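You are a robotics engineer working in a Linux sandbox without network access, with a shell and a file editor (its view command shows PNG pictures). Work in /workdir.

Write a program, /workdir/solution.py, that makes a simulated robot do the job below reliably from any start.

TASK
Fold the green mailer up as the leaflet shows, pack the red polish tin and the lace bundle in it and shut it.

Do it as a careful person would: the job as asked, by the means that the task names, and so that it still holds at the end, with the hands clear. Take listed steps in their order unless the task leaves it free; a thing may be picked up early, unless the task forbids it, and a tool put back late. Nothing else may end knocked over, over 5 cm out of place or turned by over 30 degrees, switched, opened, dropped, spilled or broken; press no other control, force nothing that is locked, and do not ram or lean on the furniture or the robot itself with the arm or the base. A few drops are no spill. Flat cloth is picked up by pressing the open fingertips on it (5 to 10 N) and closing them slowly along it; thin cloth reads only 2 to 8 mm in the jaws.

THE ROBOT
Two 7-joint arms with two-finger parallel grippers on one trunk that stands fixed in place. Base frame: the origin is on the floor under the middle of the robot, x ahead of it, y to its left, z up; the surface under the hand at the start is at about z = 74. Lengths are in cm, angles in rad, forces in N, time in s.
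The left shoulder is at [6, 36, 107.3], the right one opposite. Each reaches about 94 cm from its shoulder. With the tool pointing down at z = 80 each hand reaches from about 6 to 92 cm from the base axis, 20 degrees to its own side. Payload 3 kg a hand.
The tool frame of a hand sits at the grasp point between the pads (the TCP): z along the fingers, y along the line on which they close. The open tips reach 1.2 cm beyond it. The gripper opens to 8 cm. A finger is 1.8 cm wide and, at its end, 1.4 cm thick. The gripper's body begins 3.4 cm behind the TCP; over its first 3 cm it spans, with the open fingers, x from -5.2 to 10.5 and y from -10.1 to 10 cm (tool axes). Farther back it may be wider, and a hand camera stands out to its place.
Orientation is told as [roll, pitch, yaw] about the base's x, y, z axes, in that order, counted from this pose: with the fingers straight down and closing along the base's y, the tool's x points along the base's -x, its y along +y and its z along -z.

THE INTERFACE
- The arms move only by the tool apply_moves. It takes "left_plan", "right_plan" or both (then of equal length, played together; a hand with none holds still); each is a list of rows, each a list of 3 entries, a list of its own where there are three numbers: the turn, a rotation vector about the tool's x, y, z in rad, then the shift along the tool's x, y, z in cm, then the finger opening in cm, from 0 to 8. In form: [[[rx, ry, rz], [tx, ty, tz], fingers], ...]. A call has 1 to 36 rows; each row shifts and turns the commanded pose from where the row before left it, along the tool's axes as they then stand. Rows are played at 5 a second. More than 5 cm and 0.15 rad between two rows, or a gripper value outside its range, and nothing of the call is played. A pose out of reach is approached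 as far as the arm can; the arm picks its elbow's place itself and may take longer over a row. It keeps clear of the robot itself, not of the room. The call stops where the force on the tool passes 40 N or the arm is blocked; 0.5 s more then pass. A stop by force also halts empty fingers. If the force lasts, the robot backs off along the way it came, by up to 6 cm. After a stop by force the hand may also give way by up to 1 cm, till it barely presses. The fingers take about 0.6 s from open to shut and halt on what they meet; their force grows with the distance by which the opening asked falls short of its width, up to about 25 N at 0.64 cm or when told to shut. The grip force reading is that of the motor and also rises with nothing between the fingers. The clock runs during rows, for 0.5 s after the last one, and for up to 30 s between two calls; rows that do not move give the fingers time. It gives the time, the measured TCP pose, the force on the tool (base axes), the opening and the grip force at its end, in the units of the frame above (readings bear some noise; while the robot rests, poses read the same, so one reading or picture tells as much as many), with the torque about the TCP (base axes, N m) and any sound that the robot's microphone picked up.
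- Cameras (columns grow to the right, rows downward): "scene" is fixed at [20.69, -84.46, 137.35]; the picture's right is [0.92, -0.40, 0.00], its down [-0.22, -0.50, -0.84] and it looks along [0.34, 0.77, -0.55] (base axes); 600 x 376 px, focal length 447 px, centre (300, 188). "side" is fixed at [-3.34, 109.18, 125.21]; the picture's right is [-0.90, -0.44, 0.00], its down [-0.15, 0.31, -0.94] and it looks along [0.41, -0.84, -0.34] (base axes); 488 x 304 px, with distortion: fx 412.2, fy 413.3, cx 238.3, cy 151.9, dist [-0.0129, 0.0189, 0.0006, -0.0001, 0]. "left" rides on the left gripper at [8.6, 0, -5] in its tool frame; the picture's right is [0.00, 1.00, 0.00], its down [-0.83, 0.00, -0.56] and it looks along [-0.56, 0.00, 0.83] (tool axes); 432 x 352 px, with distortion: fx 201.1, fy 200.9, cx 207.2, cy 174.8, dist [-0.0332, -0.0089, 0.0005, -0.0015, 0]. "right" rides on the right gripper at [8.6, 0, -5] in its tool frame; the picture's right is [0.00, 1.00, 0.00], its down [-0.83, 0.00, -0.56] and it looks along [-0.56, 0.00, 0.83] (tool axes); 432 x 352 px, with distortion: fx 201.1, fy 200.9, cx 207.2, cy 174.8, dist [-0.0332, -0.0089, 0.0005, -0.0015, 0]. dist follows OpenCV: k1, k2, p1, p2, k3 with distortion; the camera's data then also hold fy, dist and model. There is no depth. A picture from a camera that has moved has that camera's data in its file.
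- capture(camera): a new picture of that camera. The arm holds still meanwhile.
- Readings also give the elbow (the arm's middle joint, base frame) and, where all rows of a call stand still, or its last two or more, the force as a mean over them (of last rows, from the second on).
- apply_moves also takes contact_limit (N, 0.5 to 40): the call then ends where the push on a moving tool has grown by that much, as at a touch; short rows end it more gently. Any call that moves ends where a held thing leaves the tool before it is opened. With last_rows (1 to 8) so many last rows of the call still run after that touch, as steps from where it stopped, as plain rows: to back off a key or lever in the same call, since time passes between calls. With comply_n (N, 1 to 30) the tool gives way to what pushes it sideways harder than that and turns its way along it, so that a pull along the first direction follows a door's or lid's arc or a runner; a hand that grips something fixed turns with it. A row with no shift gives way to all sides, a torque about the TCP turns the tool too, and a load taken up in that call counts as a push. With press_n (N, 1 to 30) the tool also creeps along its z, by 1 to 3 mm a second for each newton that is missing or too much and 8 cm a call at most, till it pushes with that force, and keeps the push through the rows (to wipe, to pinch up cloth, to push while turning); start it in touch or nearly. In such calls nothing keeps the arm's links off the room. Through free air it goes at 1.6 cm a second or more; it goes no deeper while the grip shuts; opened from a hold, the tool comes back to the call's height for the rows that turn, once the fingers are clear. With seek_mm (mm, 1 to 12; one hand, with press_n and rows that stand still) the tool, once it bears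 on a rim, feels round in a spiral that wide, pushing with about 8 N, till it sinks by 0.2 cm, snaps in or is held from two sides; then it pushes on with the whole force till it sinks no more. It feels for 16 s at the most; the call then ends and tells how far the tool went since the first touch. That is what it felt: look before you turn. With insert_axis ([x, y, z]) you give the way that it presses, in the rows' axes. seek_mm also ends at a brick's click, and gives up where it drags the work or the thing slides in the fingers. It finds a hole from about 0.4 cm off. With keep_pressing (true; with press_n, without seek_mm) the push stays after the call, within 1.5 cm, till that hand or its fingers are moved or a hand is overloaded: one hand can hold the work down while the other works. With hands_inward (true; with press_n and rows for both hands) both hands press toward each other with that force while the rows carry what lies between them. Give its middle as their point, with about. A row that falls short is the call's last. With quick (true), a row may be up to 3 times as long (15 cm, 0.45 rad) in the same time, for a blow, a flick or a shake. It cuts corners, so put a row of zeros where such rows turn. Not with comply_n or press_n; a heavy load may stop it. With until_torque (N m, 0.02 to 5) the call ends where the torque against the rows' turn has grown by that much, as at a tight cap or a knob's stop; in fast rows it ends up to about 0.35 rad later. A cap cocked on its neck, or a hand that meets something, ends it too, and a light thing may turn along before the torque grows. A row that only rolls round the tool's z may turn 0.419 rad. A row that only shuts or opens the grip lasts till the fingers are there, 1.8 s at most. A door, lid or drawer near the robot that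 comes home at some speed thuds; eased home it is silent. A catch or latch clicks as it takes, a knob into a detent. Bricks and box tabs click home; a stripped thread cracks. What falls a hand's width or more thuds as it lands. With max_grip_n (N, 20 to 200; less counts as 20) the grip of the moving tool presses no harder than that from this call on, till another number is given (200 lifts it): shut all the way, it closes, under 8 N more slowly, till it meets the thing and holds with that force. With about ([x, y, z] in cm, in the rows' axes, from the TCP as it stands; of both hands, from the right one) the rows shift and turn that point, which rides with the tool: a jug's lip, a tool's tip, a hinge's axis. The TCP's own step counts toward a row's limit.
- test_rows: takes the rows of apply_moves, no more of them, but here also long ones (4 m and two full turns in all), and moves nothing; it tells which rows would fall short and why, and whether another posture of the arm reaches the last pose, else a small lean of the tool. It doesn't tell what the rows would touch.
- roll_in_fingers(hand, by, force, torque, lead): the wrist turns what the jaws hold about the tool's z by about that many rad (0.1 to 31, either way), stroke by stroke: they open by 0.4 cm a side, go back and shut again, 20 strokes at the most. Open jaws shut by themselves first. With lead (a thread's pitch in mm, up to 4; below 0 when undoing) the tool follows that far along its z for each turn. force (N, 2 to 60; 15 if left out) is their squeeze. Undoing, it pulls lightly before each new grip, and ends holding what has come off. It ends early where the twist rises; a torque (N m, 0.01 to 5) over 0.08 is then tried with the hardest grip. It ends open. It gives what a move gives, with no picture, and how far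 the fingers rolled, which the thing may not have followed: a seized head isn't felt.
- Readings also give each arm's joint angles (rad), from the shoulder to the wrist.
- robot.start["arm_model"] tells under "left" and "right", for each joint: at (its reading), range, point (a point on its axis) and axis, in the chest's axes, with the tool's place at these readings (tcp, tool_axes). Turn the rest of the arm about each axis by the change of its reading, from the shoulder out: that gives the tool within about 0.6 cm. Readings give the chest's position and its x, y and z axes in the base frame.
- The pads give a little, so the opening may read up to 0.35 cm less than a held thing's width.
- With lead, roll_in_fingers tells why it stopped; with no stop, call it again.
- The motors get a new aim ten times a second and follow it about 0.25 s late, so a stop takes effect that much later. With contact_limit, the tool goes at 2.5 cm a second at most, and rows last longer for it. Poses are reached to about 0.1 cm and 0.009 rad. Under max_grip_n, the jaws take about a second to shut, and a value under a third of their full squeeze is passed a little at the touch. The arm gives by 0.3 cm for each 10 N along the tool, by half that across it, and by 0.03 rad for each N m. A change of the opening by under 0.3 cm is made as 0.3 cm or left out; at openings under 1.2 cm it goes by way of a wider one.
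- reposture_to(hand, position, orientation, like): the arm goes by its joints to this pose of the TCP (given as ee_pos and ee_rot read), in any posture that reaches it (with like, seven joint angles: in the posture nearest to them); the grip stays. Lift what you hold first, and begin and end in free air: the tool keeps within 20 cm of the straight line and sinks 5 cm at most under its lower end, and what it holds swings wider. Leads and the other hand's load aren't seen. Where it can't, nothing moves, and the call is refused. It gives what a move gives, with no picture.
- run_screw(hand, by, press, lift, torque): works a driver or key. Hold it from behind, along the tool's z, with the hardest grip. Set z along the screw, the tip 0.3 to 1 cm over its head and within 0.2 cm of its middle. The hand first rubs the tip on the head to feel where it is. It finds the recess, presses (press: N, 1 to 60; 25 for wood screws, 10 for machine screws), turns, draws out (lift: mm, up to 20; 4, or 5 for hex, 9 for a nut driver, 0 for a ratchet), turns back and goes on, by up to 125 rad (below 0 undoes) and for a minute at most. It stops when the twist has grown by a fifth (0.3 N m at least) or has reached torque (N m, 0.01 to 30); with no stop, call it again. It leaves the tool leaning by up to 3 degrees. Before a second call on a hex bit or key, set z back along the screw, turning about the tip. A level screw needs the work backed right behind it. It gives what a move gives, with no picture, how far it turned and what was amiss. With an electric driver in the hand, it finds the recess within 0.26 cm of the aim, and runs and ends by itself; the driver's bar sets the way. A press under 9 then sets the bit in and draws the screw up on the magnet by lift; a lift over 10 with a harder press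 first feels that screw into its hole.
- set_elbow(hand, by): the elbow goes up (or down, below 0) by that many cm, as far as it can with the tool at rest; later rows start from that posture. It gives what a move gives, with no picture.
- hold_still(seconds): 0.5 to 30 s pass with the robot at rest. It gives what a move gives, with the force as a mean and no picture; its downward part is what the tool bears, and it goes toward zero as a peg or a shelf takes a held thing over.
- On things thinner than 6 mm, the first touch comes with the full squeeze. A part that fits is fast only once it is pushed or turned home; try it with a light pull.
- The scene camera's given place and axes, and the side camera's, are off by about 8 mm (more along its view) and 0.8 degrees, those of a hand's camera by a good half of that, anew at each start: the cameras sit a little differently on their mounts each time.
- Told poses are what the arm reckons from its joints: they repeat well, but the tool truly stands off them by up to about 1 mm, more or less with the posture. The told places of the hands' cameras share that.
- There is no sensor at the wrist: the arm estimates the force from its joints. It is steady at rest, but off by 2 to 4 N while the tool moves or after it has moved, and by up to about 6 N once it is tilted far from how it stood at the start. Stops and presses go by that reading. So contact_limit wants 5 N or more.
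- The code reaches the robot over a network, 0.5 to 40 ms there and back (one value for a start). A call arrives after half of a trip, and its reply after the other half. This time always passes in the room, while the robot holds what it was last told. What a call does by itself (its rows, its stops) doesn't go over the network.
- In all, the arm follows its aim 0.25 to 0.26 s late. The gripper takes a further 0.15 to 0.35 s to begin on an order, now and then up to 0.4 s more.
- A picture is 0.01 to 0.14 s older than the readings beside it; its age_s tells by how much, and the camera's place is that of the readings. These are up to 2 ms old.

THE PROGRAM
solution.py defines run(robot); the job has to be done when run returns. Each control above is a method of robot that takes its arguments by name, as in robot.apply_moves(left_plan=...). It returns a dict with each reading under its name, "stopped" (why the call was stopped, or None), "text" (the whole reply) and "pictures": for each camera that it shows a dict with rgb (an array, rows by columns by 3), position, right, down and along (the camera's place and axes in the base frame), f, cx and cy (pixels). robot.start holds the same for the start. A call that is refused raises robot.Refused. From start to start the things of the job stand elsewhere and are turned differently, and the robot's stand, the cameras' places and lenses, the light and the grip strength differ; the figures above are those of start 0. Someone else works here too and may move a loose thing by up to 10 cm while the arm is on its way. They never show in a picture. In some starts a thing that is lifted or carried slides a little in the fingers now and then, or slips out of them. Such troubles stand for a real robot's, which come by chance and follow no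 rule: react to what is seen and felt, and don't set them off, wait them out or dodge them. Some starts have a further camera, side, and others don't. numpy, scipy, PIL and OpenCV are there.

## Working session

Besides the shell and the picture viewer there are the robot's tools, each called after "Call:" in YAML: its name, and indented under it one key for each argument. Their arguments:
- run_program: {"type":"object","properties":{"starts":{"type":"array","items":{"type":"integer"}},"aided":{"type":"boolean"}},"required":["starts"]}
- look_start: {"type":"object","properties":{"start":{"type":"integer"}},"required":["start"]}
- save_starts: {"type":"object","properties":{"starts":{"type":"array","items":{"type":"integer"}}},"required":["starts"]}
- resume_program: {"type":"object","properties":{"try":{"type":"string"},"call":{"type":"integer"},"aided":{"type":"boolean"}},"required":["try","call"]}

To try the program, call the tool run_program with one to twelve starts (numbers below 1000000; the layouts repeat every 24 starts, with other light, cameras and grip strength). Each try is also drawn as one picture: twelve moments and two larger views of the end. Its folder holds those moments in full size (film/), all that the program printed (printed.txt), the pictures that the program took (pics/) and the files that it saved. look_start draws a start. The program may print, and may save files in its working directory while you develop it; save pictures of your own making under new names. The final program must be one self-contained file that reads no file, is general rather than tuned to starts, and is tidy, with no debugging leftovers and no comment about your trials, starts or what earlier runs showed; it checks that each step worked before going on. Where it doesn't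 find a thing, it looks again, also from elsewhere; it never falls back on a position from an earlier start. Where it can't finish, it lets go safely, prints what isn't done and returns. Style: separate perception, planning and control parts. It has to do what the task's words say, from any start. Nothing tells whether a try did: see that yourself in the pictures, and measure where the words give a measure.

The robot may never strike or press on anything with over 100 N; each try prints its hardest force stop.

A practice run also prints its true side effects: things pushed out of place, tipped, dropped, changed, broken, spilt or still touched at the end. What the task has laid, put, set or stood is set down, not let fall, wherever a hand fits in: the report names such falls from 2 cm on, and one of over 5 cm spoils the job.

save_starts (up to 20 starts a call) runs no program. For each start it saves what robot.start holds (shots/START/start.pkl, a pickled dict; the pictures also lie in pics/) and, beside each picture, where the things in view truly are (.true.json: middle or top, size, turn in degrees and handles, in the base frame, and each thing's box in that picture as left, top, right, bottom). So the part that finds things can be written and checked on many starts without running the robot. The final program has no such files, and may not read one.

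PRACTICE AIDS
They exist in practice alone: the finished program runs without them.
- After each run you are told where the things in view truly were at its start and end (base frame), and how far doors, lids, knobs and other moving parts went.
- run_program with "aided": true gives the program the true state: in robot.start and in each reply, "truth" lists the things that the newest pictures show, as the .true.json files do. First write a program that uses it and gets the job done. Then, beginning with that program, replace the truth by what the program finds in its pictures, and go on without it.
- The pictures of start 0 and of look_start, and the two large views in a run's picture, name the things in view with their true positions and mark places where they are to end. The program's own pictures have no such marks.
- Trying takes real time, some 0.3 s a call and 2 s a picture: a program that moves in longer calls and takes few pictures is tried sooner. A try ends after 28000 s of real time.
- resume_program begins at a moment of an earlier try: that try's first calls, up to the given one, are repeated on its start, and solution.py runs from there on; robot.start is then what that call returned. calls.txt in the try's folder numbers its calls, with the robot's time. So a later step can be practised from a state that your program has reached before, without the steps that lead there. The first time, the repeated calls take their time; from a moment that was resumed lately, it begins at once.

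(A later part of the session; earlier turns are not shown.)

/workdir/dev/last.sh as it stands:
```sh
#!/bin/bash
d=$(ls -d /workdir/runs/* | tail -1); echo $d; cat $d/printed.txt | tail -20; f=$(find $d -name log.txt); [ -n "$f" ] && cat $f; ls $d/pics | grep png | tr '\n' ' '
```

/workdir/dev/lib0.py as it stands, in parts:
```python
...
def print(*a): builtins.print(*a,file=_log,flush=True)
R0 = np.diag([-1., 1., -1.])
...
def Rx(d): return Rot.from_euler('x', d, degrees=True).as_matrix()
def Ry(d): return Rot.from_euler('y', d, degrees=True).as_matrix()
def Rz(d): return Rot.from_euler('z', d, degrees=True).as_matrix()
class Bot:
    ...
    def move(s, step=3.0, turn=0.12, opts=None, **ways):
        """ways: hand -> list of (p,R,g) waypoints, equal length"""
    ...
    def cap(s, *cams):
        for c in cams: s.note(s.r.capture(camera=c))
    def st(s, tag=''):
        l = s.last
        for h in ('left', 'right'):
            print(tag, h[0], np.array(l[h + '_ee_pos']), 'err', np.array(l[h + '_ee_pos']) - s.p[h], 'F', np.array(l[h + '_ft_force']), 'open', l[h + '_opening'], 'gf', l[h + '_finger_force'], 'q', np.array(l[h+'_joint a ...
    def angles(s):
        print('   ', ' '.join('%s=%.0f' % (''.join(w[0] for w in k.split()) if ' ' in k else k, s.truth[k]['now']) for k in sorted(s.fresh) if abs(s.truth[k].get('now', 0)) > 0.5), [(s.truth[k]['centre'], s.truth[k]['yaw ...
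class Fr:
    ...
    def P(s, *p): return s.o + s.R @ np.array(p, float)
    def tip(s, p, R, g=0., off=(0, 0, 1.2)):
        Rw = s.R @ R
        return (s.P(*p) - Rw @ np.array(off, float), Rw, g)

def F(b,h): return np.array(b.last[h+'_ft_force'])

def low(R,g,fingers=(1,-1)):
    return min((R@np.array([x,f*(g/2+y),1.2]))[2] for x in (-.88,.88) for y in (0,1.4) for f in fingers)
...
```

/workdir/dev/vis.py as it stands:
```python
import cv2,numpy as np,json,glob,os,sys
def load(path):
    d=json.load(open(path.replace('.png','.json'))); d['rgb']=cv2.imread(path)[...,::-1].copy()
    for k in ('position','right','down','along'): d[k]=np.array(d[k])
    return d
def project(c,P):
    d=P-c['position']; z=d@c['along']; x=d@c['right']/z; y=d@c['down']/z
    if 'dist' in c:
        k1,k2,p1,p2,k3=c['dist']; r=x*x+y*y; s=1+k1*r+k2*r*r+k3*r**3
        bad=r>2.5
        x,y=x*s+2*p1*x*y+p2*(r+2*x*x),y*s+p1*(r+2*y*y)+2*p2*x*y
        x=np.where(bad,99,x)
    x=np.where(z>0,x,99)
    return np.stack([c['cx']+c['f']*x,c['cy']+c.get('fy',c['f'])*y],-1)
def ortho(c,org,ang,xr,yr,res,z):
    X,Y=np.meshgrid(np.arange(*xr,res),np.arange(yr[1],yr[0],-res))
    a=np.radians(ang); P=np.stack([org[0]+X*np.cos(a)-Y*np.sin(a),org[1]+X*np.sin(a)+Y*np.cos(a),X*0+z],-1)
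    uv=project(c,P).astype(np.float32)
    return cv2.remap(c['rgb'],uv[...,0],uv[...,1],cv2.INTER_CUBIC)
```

```bash
/workdir/dev/last.sh | grep -v png | cut -c1-200
```

```text
/workdir/runs/012_start22
(3, 0, 0.4, 0.05, 1) R [-4.6 -2.8  2.3] L [-3.2  0.4 19.7] 0.0 -0.04096960541740202
   R [-0.2 -0.4  1.4] L [-2.5  1.2 19. ] fw 1.1 moved [ 0.25 -0.01  0.  ] 1.14
   rest 1.1
(3, 0, 0.7, 0.05, 1) R [-6.  -4.3  0.5] L [-2.3  1.4 18.4] 0.0 -0.06096960541739804
   R [-0.8 -0.1  1.3] L [-0.5  0.9 18.1] fw 1.1 moved [0.48 0.04 0.  ] 1.8
   rest 1.1
(3, 10, 0.7, 0.05, 1) R [-4.8 -0.4  1.6] L [ 0.4  0.2 18.4] 0.0 -0.11536486857740158
   R [-1.   1.2  0.3] L [ 0.8  0.1 18.3] fw 0.5 moved [0.46 0.03 0.  ] 2.46
   rest 0.5
(8, 0, 0.7, 0.05, 1) R [-4.1 -2.9 -0.3] L [-0.1  0.5 16.7] 0.0 -0.059856427674233714
   R [1.  1.4 0.7] L [-0.1  0.9 16.6] fw 0.2 moved [ 0.48 -0.01  0.  ] 2.22
   rest 0.2
(1.5, 0, 0.7, -0.05, 1) R [-7.8 -5.5  5.5] L [ 1.9  0.4 17.4] 0.0 0.059055689166811476
   R [-0.4  0.  -0.4] L [ 2.6  0.  16.5] fw 0.5 moved [0.57 0.13 0.  ] 2.28
   rest 0.5
(3, 0, 0.7, 0.05, 0.2) R [-6.1 -4.5  4.2] L [-1.4  0.1 16. ] 0.0 -0.10096960541739008
   R [-0.6 -0.5  1.1] L [ 1.3 -0.4 14.7] fw 0.9 moved [0.55 0.15 0.  ] 2.01
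   rest 0.9
(3, 0, 0.7, 0.15, 1) R [-6.1 -6.   1.2] L [ 0.   1.  14.9] 0.0 -0.16096960541739236
   R [-0.3  0.6  0.4] L [ 1.9  1.2 14.8] fw 1.2 moved [0.54 0.18 0.  ] 2.13
   rest 1.2
```

```bash
cd /workdir; cat dev/lib0.py > solution.py; cat >> solution.py <<'E'
def run(robot):
    b = Bot(robot); b.cap('scene'); M = Fr(b)
    RL = Ry(20) @ Rx(-20) @ Rz(-90) @ R0
    hz=(RL@np.array([0,0,1.2]))[2]-low(RL,0)+0.3
    b.move(left=M.tip((0,6,12),RL), right=M.tip((-13,-3,12),Rz(90)@R0,8,off=(0,4,1.2)))
    for roll,scoop,comp,gap in [(-3,0,.5,.05),(-3,-20,.5,.05),(-3,-20,.8,.05)]:
        c=(0,4,1.2); Rf=lambda a: Ry(roll+scoop*min(1,a/12)) @ Rz(90) @ R0
        RR=Rf(0); dz=(RR@np.array(c))[2]-low(RR,8,(1,))
        b.move(left=M.tip((0,6,hz+0.3),RL), right=M.tip((-13,-3,1.0),RR,8,off=c))
        b.move(left=M.tip((0,6,hz-1.0),RL), right=M.tip((-12.6,-3,dz+gap),RR,8,off=c),step=0.2)
        for i in range(3):
            f=F(b,'left')[2]; b.move(left=(b.p['left']-[0,0,(30-f)/30],None,None),step=0.2)
        b.cap('right'); M=Fr(b); o=M.o.copy(); y=M.yaw; b.st()
        def arc(a,r): return M.tip((-5.65-r*np.cos(np.radians(a)),-3,dz+gap+r*np.sin(np.radians(a))),Rf(a),8,off=c)
        b.move(right=arc(0,6.25-comp),step=0.2); print((roll,scoop,comp,gap),'R',F(b,'right'),'L',F(b,'left'),np.array(b.last['right_ee_pos'])-b.p['right'])
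        for a in (2,4,6,9,12,15):
            b.move(right=arc(a,6.25-comp-a*0.01)); b.cap('right'); N=Fr(b)
            print('   ',a,'R',F(b,'right'),np.array(b.last['right_ee_pos'])-b.p['right'],'L',F(b,'left'),'fw',b.truth['front wall']['now'],'moved',N.o-o,round(N.yaw-y,2))
        b.move(right=M.tip((-13,-3,2.0),RR,8,off=c)); b.cap('right'); print('   rest',b.truth['front wall']['now']); M=Fr(b)
E
```

```text
(no output)
```

Call:
run_program:
  starts: [22]
  aided: true

```text
start 22: the program ran to its end; ended at 45 s after 65 calls; force stops 0; side effects: wm box is still touched; picture: runs/013_start22/film.png
truly, at the start (base frame, cm): green mailer middle [54.4, 1.3, 74.1], turned -83.0 degrees; red polish tin middle [65.2, 25.1, 75.0], turned 38.0 degrees; green mailer inside top [54.8, 1.3, 74.3], turned -83.0 degrees; lace bundle middle [53.3, -37.0, 74.8], turned -75.0 degrees; green mailer left inner wall middle [51.9, 21.1, 74.1], turned to 0.0 degrees (shut 90.0, open 0.0); green mailer left wall top middle [52.3, 17.7, 74.1], turned to 0.0 degrees (shut 90.0, open 0.0); green mailer left outer wall middle [52.8, 14.2, 74.1], turned to -0.0 degrees (shut 90.0, open 0.0); green mailer left front ear middle [44.3, 12.1, 74.1], turned to -0.0 degrees (shut 90.0, open 0.0); green mailer left back ear middle [61.5, 14.3, 74.1], turned to 0.0 degrees (shut 90.0, open 0.0); green mailer right inner wall middle [56.8, -18.5, 74.1], turned to 0.0 degrees (shut 90.0, open 0.0); green mailer right wall top middle [56.4, -15.1, 74.1], turned to 0.0 degrees (shut 90.0, open 0.0); green mailer right front ear middle [47.2, -11.7, 74.1], turned to -0.0 degrees (shut 90.0, open 0.0); green mailer right outer wall middle [56.0, -11.6, 74.1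], turned to -0.0 degrees (shut 90.0, open 0.0); green mailer front wall middle [45.7, 0.2, 74.1], turned to 0.0 degrees (shut 90.0, open 0.0); green mailer left lid wing middle [70.4, 14.4, 74.1], turned to 0.0 degrees (shut 90.0, open 0.0); green mailer back wall middle [63.1, 2.4, 74.1], turned to -0.0 degrees (shut 90.0, open 0.0)
truly, at the end (base frame, cm): green mailer middle [55.4, 1.3, 74.1], turned -78.0 degrees; red polish tin middle [65.2, 25.1, 75.0], turned 38.0 degrees; green mailer inside top [55.8, 1.4, 74.3], turned -78.0 degrees; lace bundle middle [53.3, -37.0, 74.8], turned -75.0 degrees; green mailer front wall middle [46.8, -0.5, 74.2], turned to 1.0 degrees (shut 90.0, open 0.0); green mailer left outer wall middle [52.7, 14.1, 74.2], turned to 0.0 degrees (shut 90.0, open 0.0); green mailer right front ear middle [49.5, -12.2, 74.2], turned to 0.0 degrees (shut 90.0, open 0.0); green mailer left wall top middle [51.9, 17.5, 74.2], turned to -0.0 degrees (shut 90.0, open 0.0); green mailer left back ear middle [61.3, 14.9, 74.2], turned to 0.0 degrees (shut 90.0, open 0.0); green mailer left front ear middle [44.4, 11.2, 74.2], turned to 0.0 degrees (shut 90.0, open 0.0); green mailer back wall middle [64.0, 3.2, 74.2], turned to 0.0 degrees (shut 90.0, open 0.0); green mailer left inner wall middle [51.2, 20.8, 74.2], turned to -0.0 degrees (shut 90.0, open 0.0); green mailer right outer wall middle [58.1, -11.4, 74.2], turned to 0.0 degrees (shut 90.0, open 0.0); green mailer right wall top middle [58.9, -14.8, 74.2], turned to 0.0 degrees (shut 90.0, open 0.0); green mailer left lid wing middle [70.2, 15.8, 74.2], turned to 0.0 degrees (shut 90.0, open 0.0); green mailer lid middle [72.5, 5.0, 74.2], turned to -0.0 degrees (shut 90.0, open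 0.0)
truly, parts that move: green mailer left inner wall turns from 90 (shut) to 0 (open) degrees: 0 at the start, 0 to 0 on the way, -0 at the end; green mailer left wall top turns from 90 (shut) to 0 (open) degrees: 0 at the start, 0 to 0 on the way, -0 at the end; green mailer left outer wall turns from 90 (shut) to 0 (open) degrees: -0 at the start, -0 to -0 on the way, 0 at the end; green mailer left front ear turns from 90 (shut) to 0 (open) degrees: -0 at the start, -0 to -0 on the way, 0 at the end; green mailer left back ear turns from 90 (shut) to 0 (open) degrees: 0 at the start, 0 to 0 on the way, 0 at the end; green mailer right inner wall turns from 90 (shut) to 0 (open) degrees: 0 at the start, 0 to 0 on the way, 0 at the end; green mailer right wall top turns from 90 (shut) to 0 (open) degrees: 0 at the start, 0 to 0 on the way, 0 at the end; green mailer right front ear turns from 90 (shut) to 0 (open) degrees: -0 at the start, -0 to -0 on the way, 0 at the end
```

```bash
/workdir/dev/last.sh | grep -v png | cut -c1-200
```

```text
/workdir/runs/013_start22
 l [53.93  7.67 75.8 ] err [-0.04 -0.04  1.17] F [-9.   3.1 29.3] open 0.0 gf 20.2 q [ 0.21  0.66  0.24  2.05  0.56  0.64 -1.47]
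 r [46.06 -2.67 75.54] err [-0.08  0.07  0.01] F [-0.7 -0.7  0.9] open 7.99 gf 0.0 q [ 0.5   0.55  0.15  2.29 -0.38  0.28 -0.7 ]
(-3, 0, 0.5, 0.05) R [-8.1 -2.8  3.8] L [-8.2  3.1 28.5] [-0.4  -0.04 -0.08]
    2 R [-7.9 -4.2  1.2] [-0.41 -0.07 -0.18] L [-7.8  2.8 28.2] fw 0.8 moved [ 0.12 -0.    0.  ] 0.74
    4 R [-7.3 -3.9  0.8] [-0.37 -0.09 -0.21] L [-7.8  3.  28. ] fw 2.3 moved [ 0.14 -0.01  0.  ] 0.84
    6 R [-1.3  0.6  1.2] [-0.02  0.06 -0.03] L [-7.8  2.9 28.5] fw 1.1 moved [ 0.21 -0.01  0.  ] 1.24
    9 R [-1.5  0.4  1. ] [-0.05  0.02  0.01] L [-7.7  2.7 28.5] fw 1.1 moved [ 0.21 -0.01  0.  ] 1.24
    12 R [-1.4  0.8  0.6] [-0.04  0.04 -0.02] L [-7.7  2.9 28.3] fw 1.1 moved [ 0.21 -0.01  0.  ] 1.24
    15 R [-0.6  1.   0.1] [-0.04  0.05  0.02] L [-7.7  2.9 28.3] fw 1.1 moved [ 0.22 -0.01  0.  ] 1.23
   rest 1.1
 l [54.02  7.66 75.81] err [-0.02 -0.03  1.29] F [-10.7   4.1  30.2] open 0.0 gf 21.1 q [ 0.22  0.65  0.23  2.05  0.59  0.63 -1.46]
 r [46.38 -2.86 75.51] err [-0.06  0.07 -0.02] F [-1.5 -0.9  0.9] open 7.99 gf 0.1 q [ 0.48  0.56  0.15  2.29 -0.39  0.28 -0.72]
(-3, -20, 0.5, 0.05) R [-10.6  -3.    3. ] L [-10.2   4.1  30. ] [-0.44 -0.07 -0.1 ]
    2 R [-7.7 -5.3 -0.9] [-0.37 -0.12 -0.17] L [-9.8  4.  29.8] fw 1.7 moved [0.14 0.01 0.  ] 0.73
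    4 R [-7.  -4.1 -0.3] [-0.29 -0.15 -0.16] L [-9.4  3.7 29.4] fw 3.9 moved [0.2 0.  0. ] 1.13
    6 R [-4.7 -4.1 -1. ] [-0.3  -0.09 -0.18] L [-8.1  2.7 28.8] fw 5.4 moved [0.22 0.01 0.  ] 1.27
    9 R [-5.6 -2.9 -0.9] [-0.29 -0.01 -0.17] L [-8.   2.2 28.4] fw 6.7 moved [ 0.28 -0.    0.  ] 1.55
    12 R [ 0.2 -0.9  0.9] [-0.1   0.04 -0.02] L [-8.2  2.5 29.1] fw 0.3 moved [0.28 0.   0.  ] 1.57
    15 R [-0.2 -0.9  0.5] [-0.08  0.04 -0.02] L [-8.2  2.6 29.1] fw 0.3 moved [0.28 0.   0.  ] 1.57
   rest 0.3
 l [54.17  7.65 75.8 ] err [-0.01 -0.02  1.26] F [-9.2  3.3 31.4] open 0.0 gf 20.6 q [ 0.21  0.66  0.24  2.05  0.6   0.62 -1.45]
 r [46.78 -3.11 75.53] err [-0.09  0.04 -0.  ] F [-0.7  0.3  0.9] open 7.99 gf 0.2 q [ 0.45  0.56  0.17  2.28 -0.43  0.28 -0.73]
(-3, -20, 0.8, 0.05) R [-10.7  -6.2   3.1] L [-7.4  3.  30.7] [-0.55 -0.21 -0.12]
    2 R [-7.5 -5.9  0.3] [-0.45 -0.22 -0.22] L [-7.1  2.7 30.5] fw 0.7 moved [0.28 0.03 0.  ] 1.37
    4 R [-7.9 -6.6  0.8] [-0.42 -0.23 -0.24] L [-6.3  1.9 29.4] fw 2.3 moved [0.34 0.04 0.  ] 1.63
    6 R [-7.1 -5.5 -0.4] [-0.41 -0.22 -0.27] L [-6.5  2.6 30.1] fw 3.2 moved [0.35 0.04 0.  ] 1.79
    9 R [1.7 0.4 0.6] [-0.08  0.02 -0.01] L [-5.9  2.4 30.3] fw 1.0 moved [0.45 0.05 0.  ] 2.33
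    12 R [ 0.8 -1.1  0.9] [-0.09 -0.03 -0.07] L [-5.5  1.  29.7] fw 1.0 moved [0.45 0.05 0.  ] 2.33
    15 R [0.8 0.  1.3] [-0.12  0.1   0.02] L [-6.6  2.4 30.7] fw 1.0 moved [0.45 0.05 0.  ] 2.33
   rest 1.0
```

```bash
cd /workdir
python3 - <<'E'
import sys; sys.path.insert(0,'dev')
from vis import *
out=[]
for i in range(24):
    acc=None
    res=0.42
    for cam in ('scene',):
        c=load(f'shots/{i}/pics/000_{cam}.png')
        o=ortho(c,(0,0),-90,(-75,75),(10,115),res,74)
    for x in range(20,115,10):
        for y in range(-70,75,10): cv2.circle(o,(int((75-y)/res),int((115-x)/res)),2 if (y==0 and x==50) else 1,(255,0,0) if y and x!=50 else (255,255,0),-1)
    cv2.putText(o,str(i),(3,14),0,.5,(255,255,255))
    out.append(o)
cv2.imwrite('tmp/a.png',np.vstack([np.hstack(out[r*5:r*5+5]+[0*out[0]]*(r==4)) for r in range(5)])[...,::-1])
E
```

```text
(no output)
```

View /workdir/tmp/a.png

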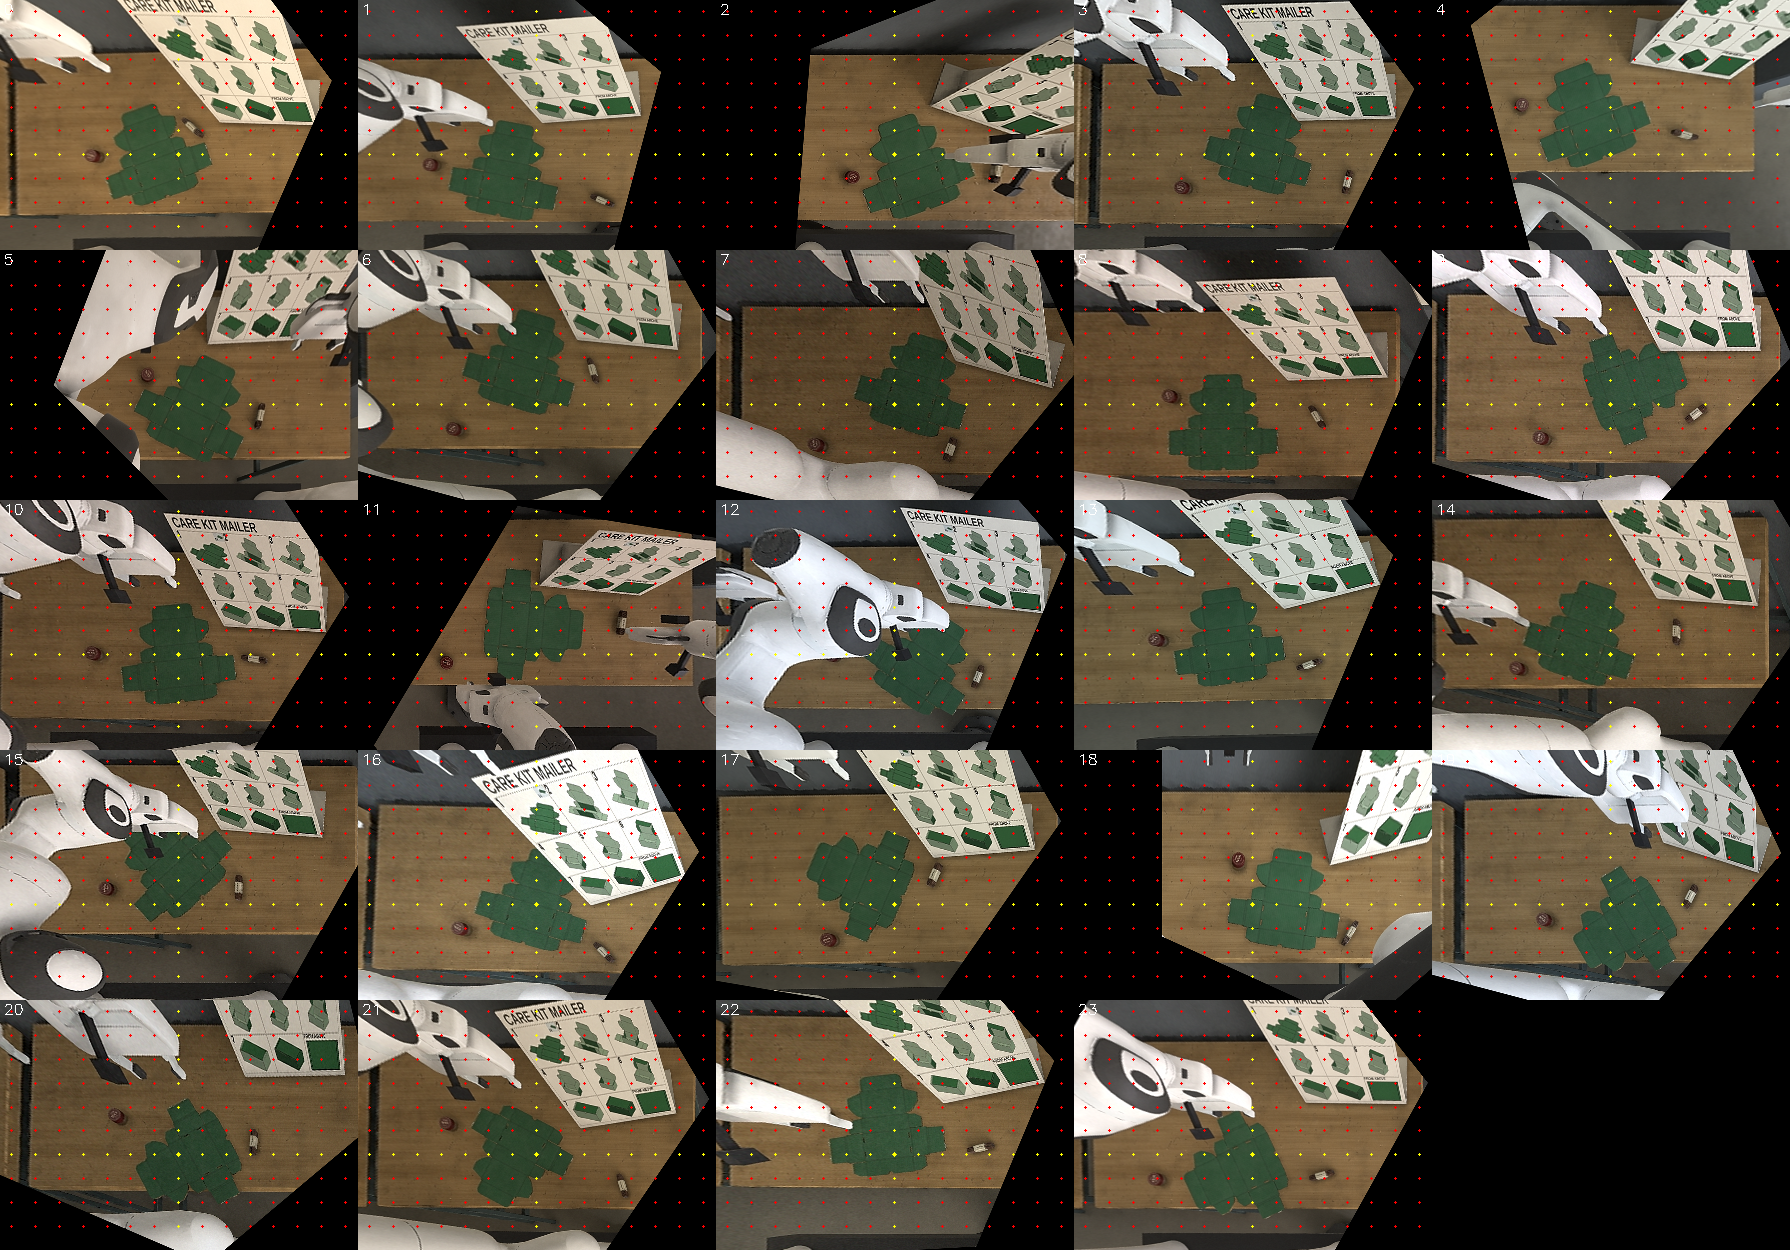

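```bash
cd /workdir
cat >> dev/lib0.py <<'E'
def press(b,hands,n,k=28.):
    for i in range(4):
        e={h:n-F(b,h)[2] for h in hands}
        if max(abs(v) for v in e.values())<2.5: break
        b.move(step=0.15,**{h:(b.p[h]-[0,0,np.clip(e[h]/k,-.6,.6)],None,None) for h in hands})
def pose(b,cam='scene'):
    b.cap(cam); M=Fr(b); print('  pose',M.o[:2],round(M.yaw,1)); b.angles(); return M
E
cat dev/lib0.py > solution.py; cat >> solution.py <<'E'
def run(robot):
    b = Bot(robot); M=pose(b)
    Rw=Rz(-20)@R0
    c=M.P(0,0,0)
    b.move(right=(c+[0,0,12],Rw,8)); b.move(right=(c+[0,0,2.2],Rw,8)); b.move(right=(c+[0,0,1.3],Rw,8),step=0.15); press(b,['right'],8); b.st()
    p=b.p['right'].copy()
    b.move(right=(p+[-6,4,0],Rw,8),step=0.8); print(F(b,'right')); M=pose(b)
    b.move(right=(None,Rz(24)@Rw,8),turn=0.05); print(F(b,'right')); M=pose(b)
    b.move(right=(b.p['right']+[0,0,6],None,None))
    # two-stage lift at the flap
    RH = Rx(0) @ Ry(10) @ Rz(-90) @ R0
    hz=(RH@np.array([0,0,1.2]))[2]-low(RH,8)+0.3
    RH = Ry(-10)@Rz(-90)@Rz(180)@Rz(-90)@R0 if 0 else Ry(-10)@R0
    hz=(RH@np.array([0,0,1.2]))[2]-low(RH,8)+0.3
    Rl=lambda r: Ry(r)@Rz(-90)@R0
    c=(0,4,1.2); print(Rl(3)@np.array(c))
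    b.move(right=M.tip((1,0,6),RH,8), left=M.tip((30,0,10),Rl(3),8,off=c))
    b.move(right=M.tip((1,0,hz+.5),RH,8), left=M.tip((30,0,1),Rl(3),8,off=c))
    b.move(right=M.tip((1,0,hz-.3),RH,8), left=M.tip((29.5,0,0.07),Rl(3),8,off=c),step=.15); press(b,['right'],15); b.st(); M=pose(b)
    for k in range(2):
        b.move(left=M.tip((28.25,0,0.07),Rl(3),8,off=c),step=.3); print('push',F(b,'left'))
        b.move(left=[M.tip((x,0,z),Rl(3),8,off=c) for x,z in ((28.2,.6),(28.15,1.3),(28.1,2.0))]); print('up',F(b,'left')); pose(b)
        b.move(left=M.tip((29.5,0,2),Rl(3),8,off=c)); M=pose(b); print({k:b.truth[k]['now'] for k in ('back wall','lid','tuck flap')}, b.truth['tuck flap']['handles'])
        b.move(left=M.tip((29.5,0,.07),Rl(3),8,off=c),step=.4)
    L=22.85
    def arc(a,r,roll): return M.tip((5.65+r*np.cos(np.radians(a)),0,0.07+r*np.sin(np.radians(a))),Rl(roll),8,off=c)
    b.move(left=arc(0,L-.25,3),step=.3); print('push',F(b,'left'))
    prev=0
    for top in (9,18,27,36,45):
        b.move(left=[arc(a,L-.25-min(a,25)*0.012,3+min(a,15)*1.5) for a in np.arange(prev+3,top+1,3)]); prev=top; print(top,F(b,'left'),F(b,'right')); pose(b)
    b.move(left=M.tip((29,0,15),Rl(10),8,off=c)); pose(b); b.st()
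    b.move(right=M.tip((1,0,10),RH,8)); pose(b); b.cap('side')
E
```

```text
(no output)
```

Call:
run_program:
  starts: [17]
  aided: true

```text
start 17: the program ran to its end; ended at 40 s after 44 calls; force stops 0; side effects: none; picture: runs/014_start17/film.png
truly, at the start (base frame, cm): green mailer middle [58.5, 4.9, 74.1], turned -24.0 degrees; red polish tin middle [36.1, 23.4, 75.0], turned 109.0 degrees; green mailer inside top [58.7, 5.3, 74.3], turned -24.0 degrees; lace bundle middle [62.3, -19.7, 74.8], turned -25.0 degrees; leaflet middle [80.7, -39.3, 87.3], turned -86.0 degrees; green mailer left lid wing middle [55.4, 25.3, 74.1], turned to 0.0 degrees (shut 90.0, open 0.0); green mailer tuck flap middle [68.8, 28.4, 74.1], turned to -0.0 degrees (shut 90.0, open 0.0); green mailer right front ear middle [66.0, -7.9, 74.1], turned to -0.0 degrees (shut 90.0, open 0.0); green mailer lid middle [65.5, 20.9, 74.1], turned to -0.0 degrees (shut 90.0, open 0.0); green mailer left back ear middle [51.0, 17.7, 74.1], turned to 0.0 degrees (shut 90.0, open 0.0); green mailer right wall top middle [73.6, -1.7, 74.1], turned to 0.0 degrees (shut 90.0, open 0.0); green mailer right inner wall middle [76.7, -3.1, 74.1], turned to 0.0 degrees (shut 90.0, open 0.0); green mailer right outer wall middle [70.4, -0.3, 74.1], turned to -0.0 degrees (shut 90.0, open 0.0); green mailer front wall middle [55.0, -3.1, 74.1], turned to 0.0 degrees (shut 90.0, open 0.0); green mailer back wall middle [62.0, 13.0, 74.1], turned to -0.0 degrees (shut 90.0, open 0.0); green mailer right lid wing middle [75.6, 16.5, 74.1], turned to 0.0 degrees (shut 90.0, open 0.0)
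truly, at the end (base frame, cm): green mailer middle [54.9, 7.5, 74.2], turned -21.0 degrees; red polish tin middle [35.6, 24.3, 75.0], turned 103.0 degrees; green mailer inside top [55.1, 7.9, 74.3], turned -21.0 degrees; lace bundle middle [62.3, -19.7, 74.8], turned -25.0 degrees; green mailer back wall middle [58.1, 15.8, 74.1], turned to -0.0 degrees (shut 90.0, open 0.0); green mailer front wall middle [51.8, -0.7, 74.2], turned to 0.0 degrees (shut 90.0, open 0.0); green mailer tuck flap middle [64.1, 31.5, 74.3], turned to 0.4 degrees (shut 90.0, open 0.0); green mailer right outer wall middle [67.1, 2.9, 74.2], turned to 0.0 degrees (shut 90.0, open 0.0); green mailer left outer wall middle [42.8, 12.2, 74.2], turned to 0.0 degrees (shut 90.0, open 0.0); green mailer right back ear middle [69.2, 11.3, 74.2], turned to 0.0 degrees (shut 90.0, open 0.0); green mailer left back ear middle [46.8, 19.9, 74.2], turned to 0.0 degrees (shut 90.0, open 0.0); green mailer lid middle [61.2, 23.8, 74.2], turned to 0.4 degrees (shut 90.0, open 0.0); green mailer right front ear middle [63.0, -4.9, 74.2], turned to 0.0 degrees (shut 90.0, open 0.0); green mailer left front ear middle [40.6, 3.7, 74.2], turned to 0.0 degrees (shut 90.0, open 0.0); green mailer right wall top middle [70.3, 1.6, 74.2], turned to 0.0 degrees (shut 90.0, open 0.0); green mailer left wall top middle [39.5, 13.4, 74.2], turned to 0.0 degrees (shut 90.0, open 0.0)
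truly, parts that move: green mailer left lid wing turns from 90 (shut) to 0 (open) degrees: 0 at the start, 0 to 0 on the way, -0 at the end; green mailer tuck flap turns from 90 (shut) to 0 (open) degrees: -0 at the start, -0 to 1.8 on the way, 0.4 at the end; green mailer right front ear turns from 90 (shut) to 0 (open) degrees: -0 at the start, -0 to -0 on the way, 0 at the end; green mailer lid turns from 90 (shut) to 0 (open) degrees: -0 at the start, -0.1 to 5.9 on the way, 0.4 at the end; green mailer left back ear turns from 90 (shut) to 0 (open) degrees: 0 at the start, 0 to 0 on the way, 0 at the end; green mailer right wall top turns from 90 (shut) to 0 (open) degrees: 0 at the start, 0 to 0 on the way, 0 at the end; green mailer right inner wall turns from 90 (shut) to 0 (open) degrees: 0 at the start, 0 to 0 on the way, -0 at the end; green mailer right outer wall turns from 90 (shut) to 0 (open) degrees: -0 at the start, -0 to -0 on the way, 0 at the end
```

```bash
/workdir/dev/last.sh | grep -v png | cut -c1-200
```

```text
/workdir/runs/014_start17
  pose [58.5  4.9] 66.3
     [([58.5, 4.9, 74.1], -24.0, 0)]
 l [ 58.86  36.19 105.79] err [-0.02  0.    0.01] F [-0.1 -0.2 -1.8] open 8.0 gf 0.1 q [-0.   -0.04 -0.    2.15  0.    1.03 -0.01]
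 r [58.57  5.   75.53] err [0.07 0.1  0.42] F [-1.8 -1.2  6.3] open 8.0 gf 0.1 q [ 0.57  0.83  0.09  1.7  -0.12  0.62  1.09]
[ 3.4 -3.   8.2]
  pose [54.8  7.4] 64.9
     [([54.8, 7.4, 74.1], -25.0, 0)]
[-2.4 -2.  10. ]
  pose [54.97  7.67] 68.8
     [([55.0, 7.7, 74.1], -21.0, 0)]
[ 3.93  0.   -1.41]
 l [64.17 31.46 75.5 ] err [-0.04 -0.05  0.02] F [ 0.4 -0.1  0.3] open 8.0 gf 0.0 q [ 0.01  0.66  0.06  2.04  0.04  0.47 -0.34]
 r [55.3   8.43 75.66] err [0.05 0.02 0.66] F [-3.  -2.6 14. ] open 8.0 gf 0.1 q [ 0.34  0.84  0.38  1.81 -0.46  0.41 -0.21]
  pose [54.99  7.69] 68.9
     [([55.0, 7.7, 74.1], -21.0, 0)]
push [ 1.1  6.7 -0.6]
up [ 2.4  6.9 -1.3]
  pose [54.95  7.6 ] 68.9
    bw=2 lid=3 [([55.0, 7.6, 74.1], -21.0, 0)]
  pose [54.95  7.61] 69.0
     [([55.0, 7.6, 74.1], -21.0, 0)]
{'back wall': 0.0, 'lid': -0.0, 'tuck flap': 0.4} [[64.9, 33.5, 74.2]]
push [ 2.5  6.2 -1.4]
up [ 5.5  6.4 -2.1]
  pose [54.95  7.6 ] 68.9
    bw=2 lid=4 [([55.0, 7.6, 74.1], -21.0, 0)]
  pose [54.95  7.61] 69.0
     [([55.0, 7.6, 74.1], -21.0, 0)]
{'back wall': 0.0, 'lid': -0.1, 'tuck flap': 0.4} [[64.9, 33.5, 74.2]]
push [1.4 6.5 0.1]
9 [ 2.1  4.4 -0.7] [-2.1 -5.1 12.9]
  pose [54.92  7.5 ] 69.1
    bw=4 lid=6 tf=2 [([54.9, 7.5, 74.1], -21.0, 0)]
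18 [-0.8  0.6 -1. ] [-2.6 -5.1 13.7]
  pose [54.94  7.52] 69.0
     [([54.9, 7.5, 74.1], -21.0, 0)]
27 [-0.6  0.3 -0.7] [-2.5 -4.6 13.4]
  pose [54.95  7.52] 69.0
     [([54.9, 7.5, 74.1], -21.0, 0)]
36 [ 0.8 -0.6 -0.5] [-2.6 -4.9 14.1]
  pose [54.95  7.52] 69.0
     [([54.9, 7.5, 74.1], -21.0, 0)]
45 [ 0.1  0.1 -0.1] [-2.6 -4.8 13.8]
  pose [54.95  7.52] 69.0
     [([54.9, 7.5, 74.1], -21.0, 0)]
  pose [54.95  7.52] 69.0
     [([54.9, 7.5, 74.1], -21.0, 0)]
 l [63.98 31.2  90.94] err [-0.04  0.01  0.06] F [-0.4 -1.3 -0.1] open 8.0 gf 0.0 q [-0.2   0.35  0.26  2.05  0.11  0.81 -0.4 ]
 r [55.31  8.36 75.65] err [ 0.06 -0.05  0.65] F [-3.2 -5.1 14.8] open 8.0 gf 0.1 q [ 0.34  0.84  0.38  1.81 -0.46  0.41 -0.21]
  pose [54.92  7.52] 69.0
     [([54.9, 7.5, 74.2], -21.0, 0)]
```

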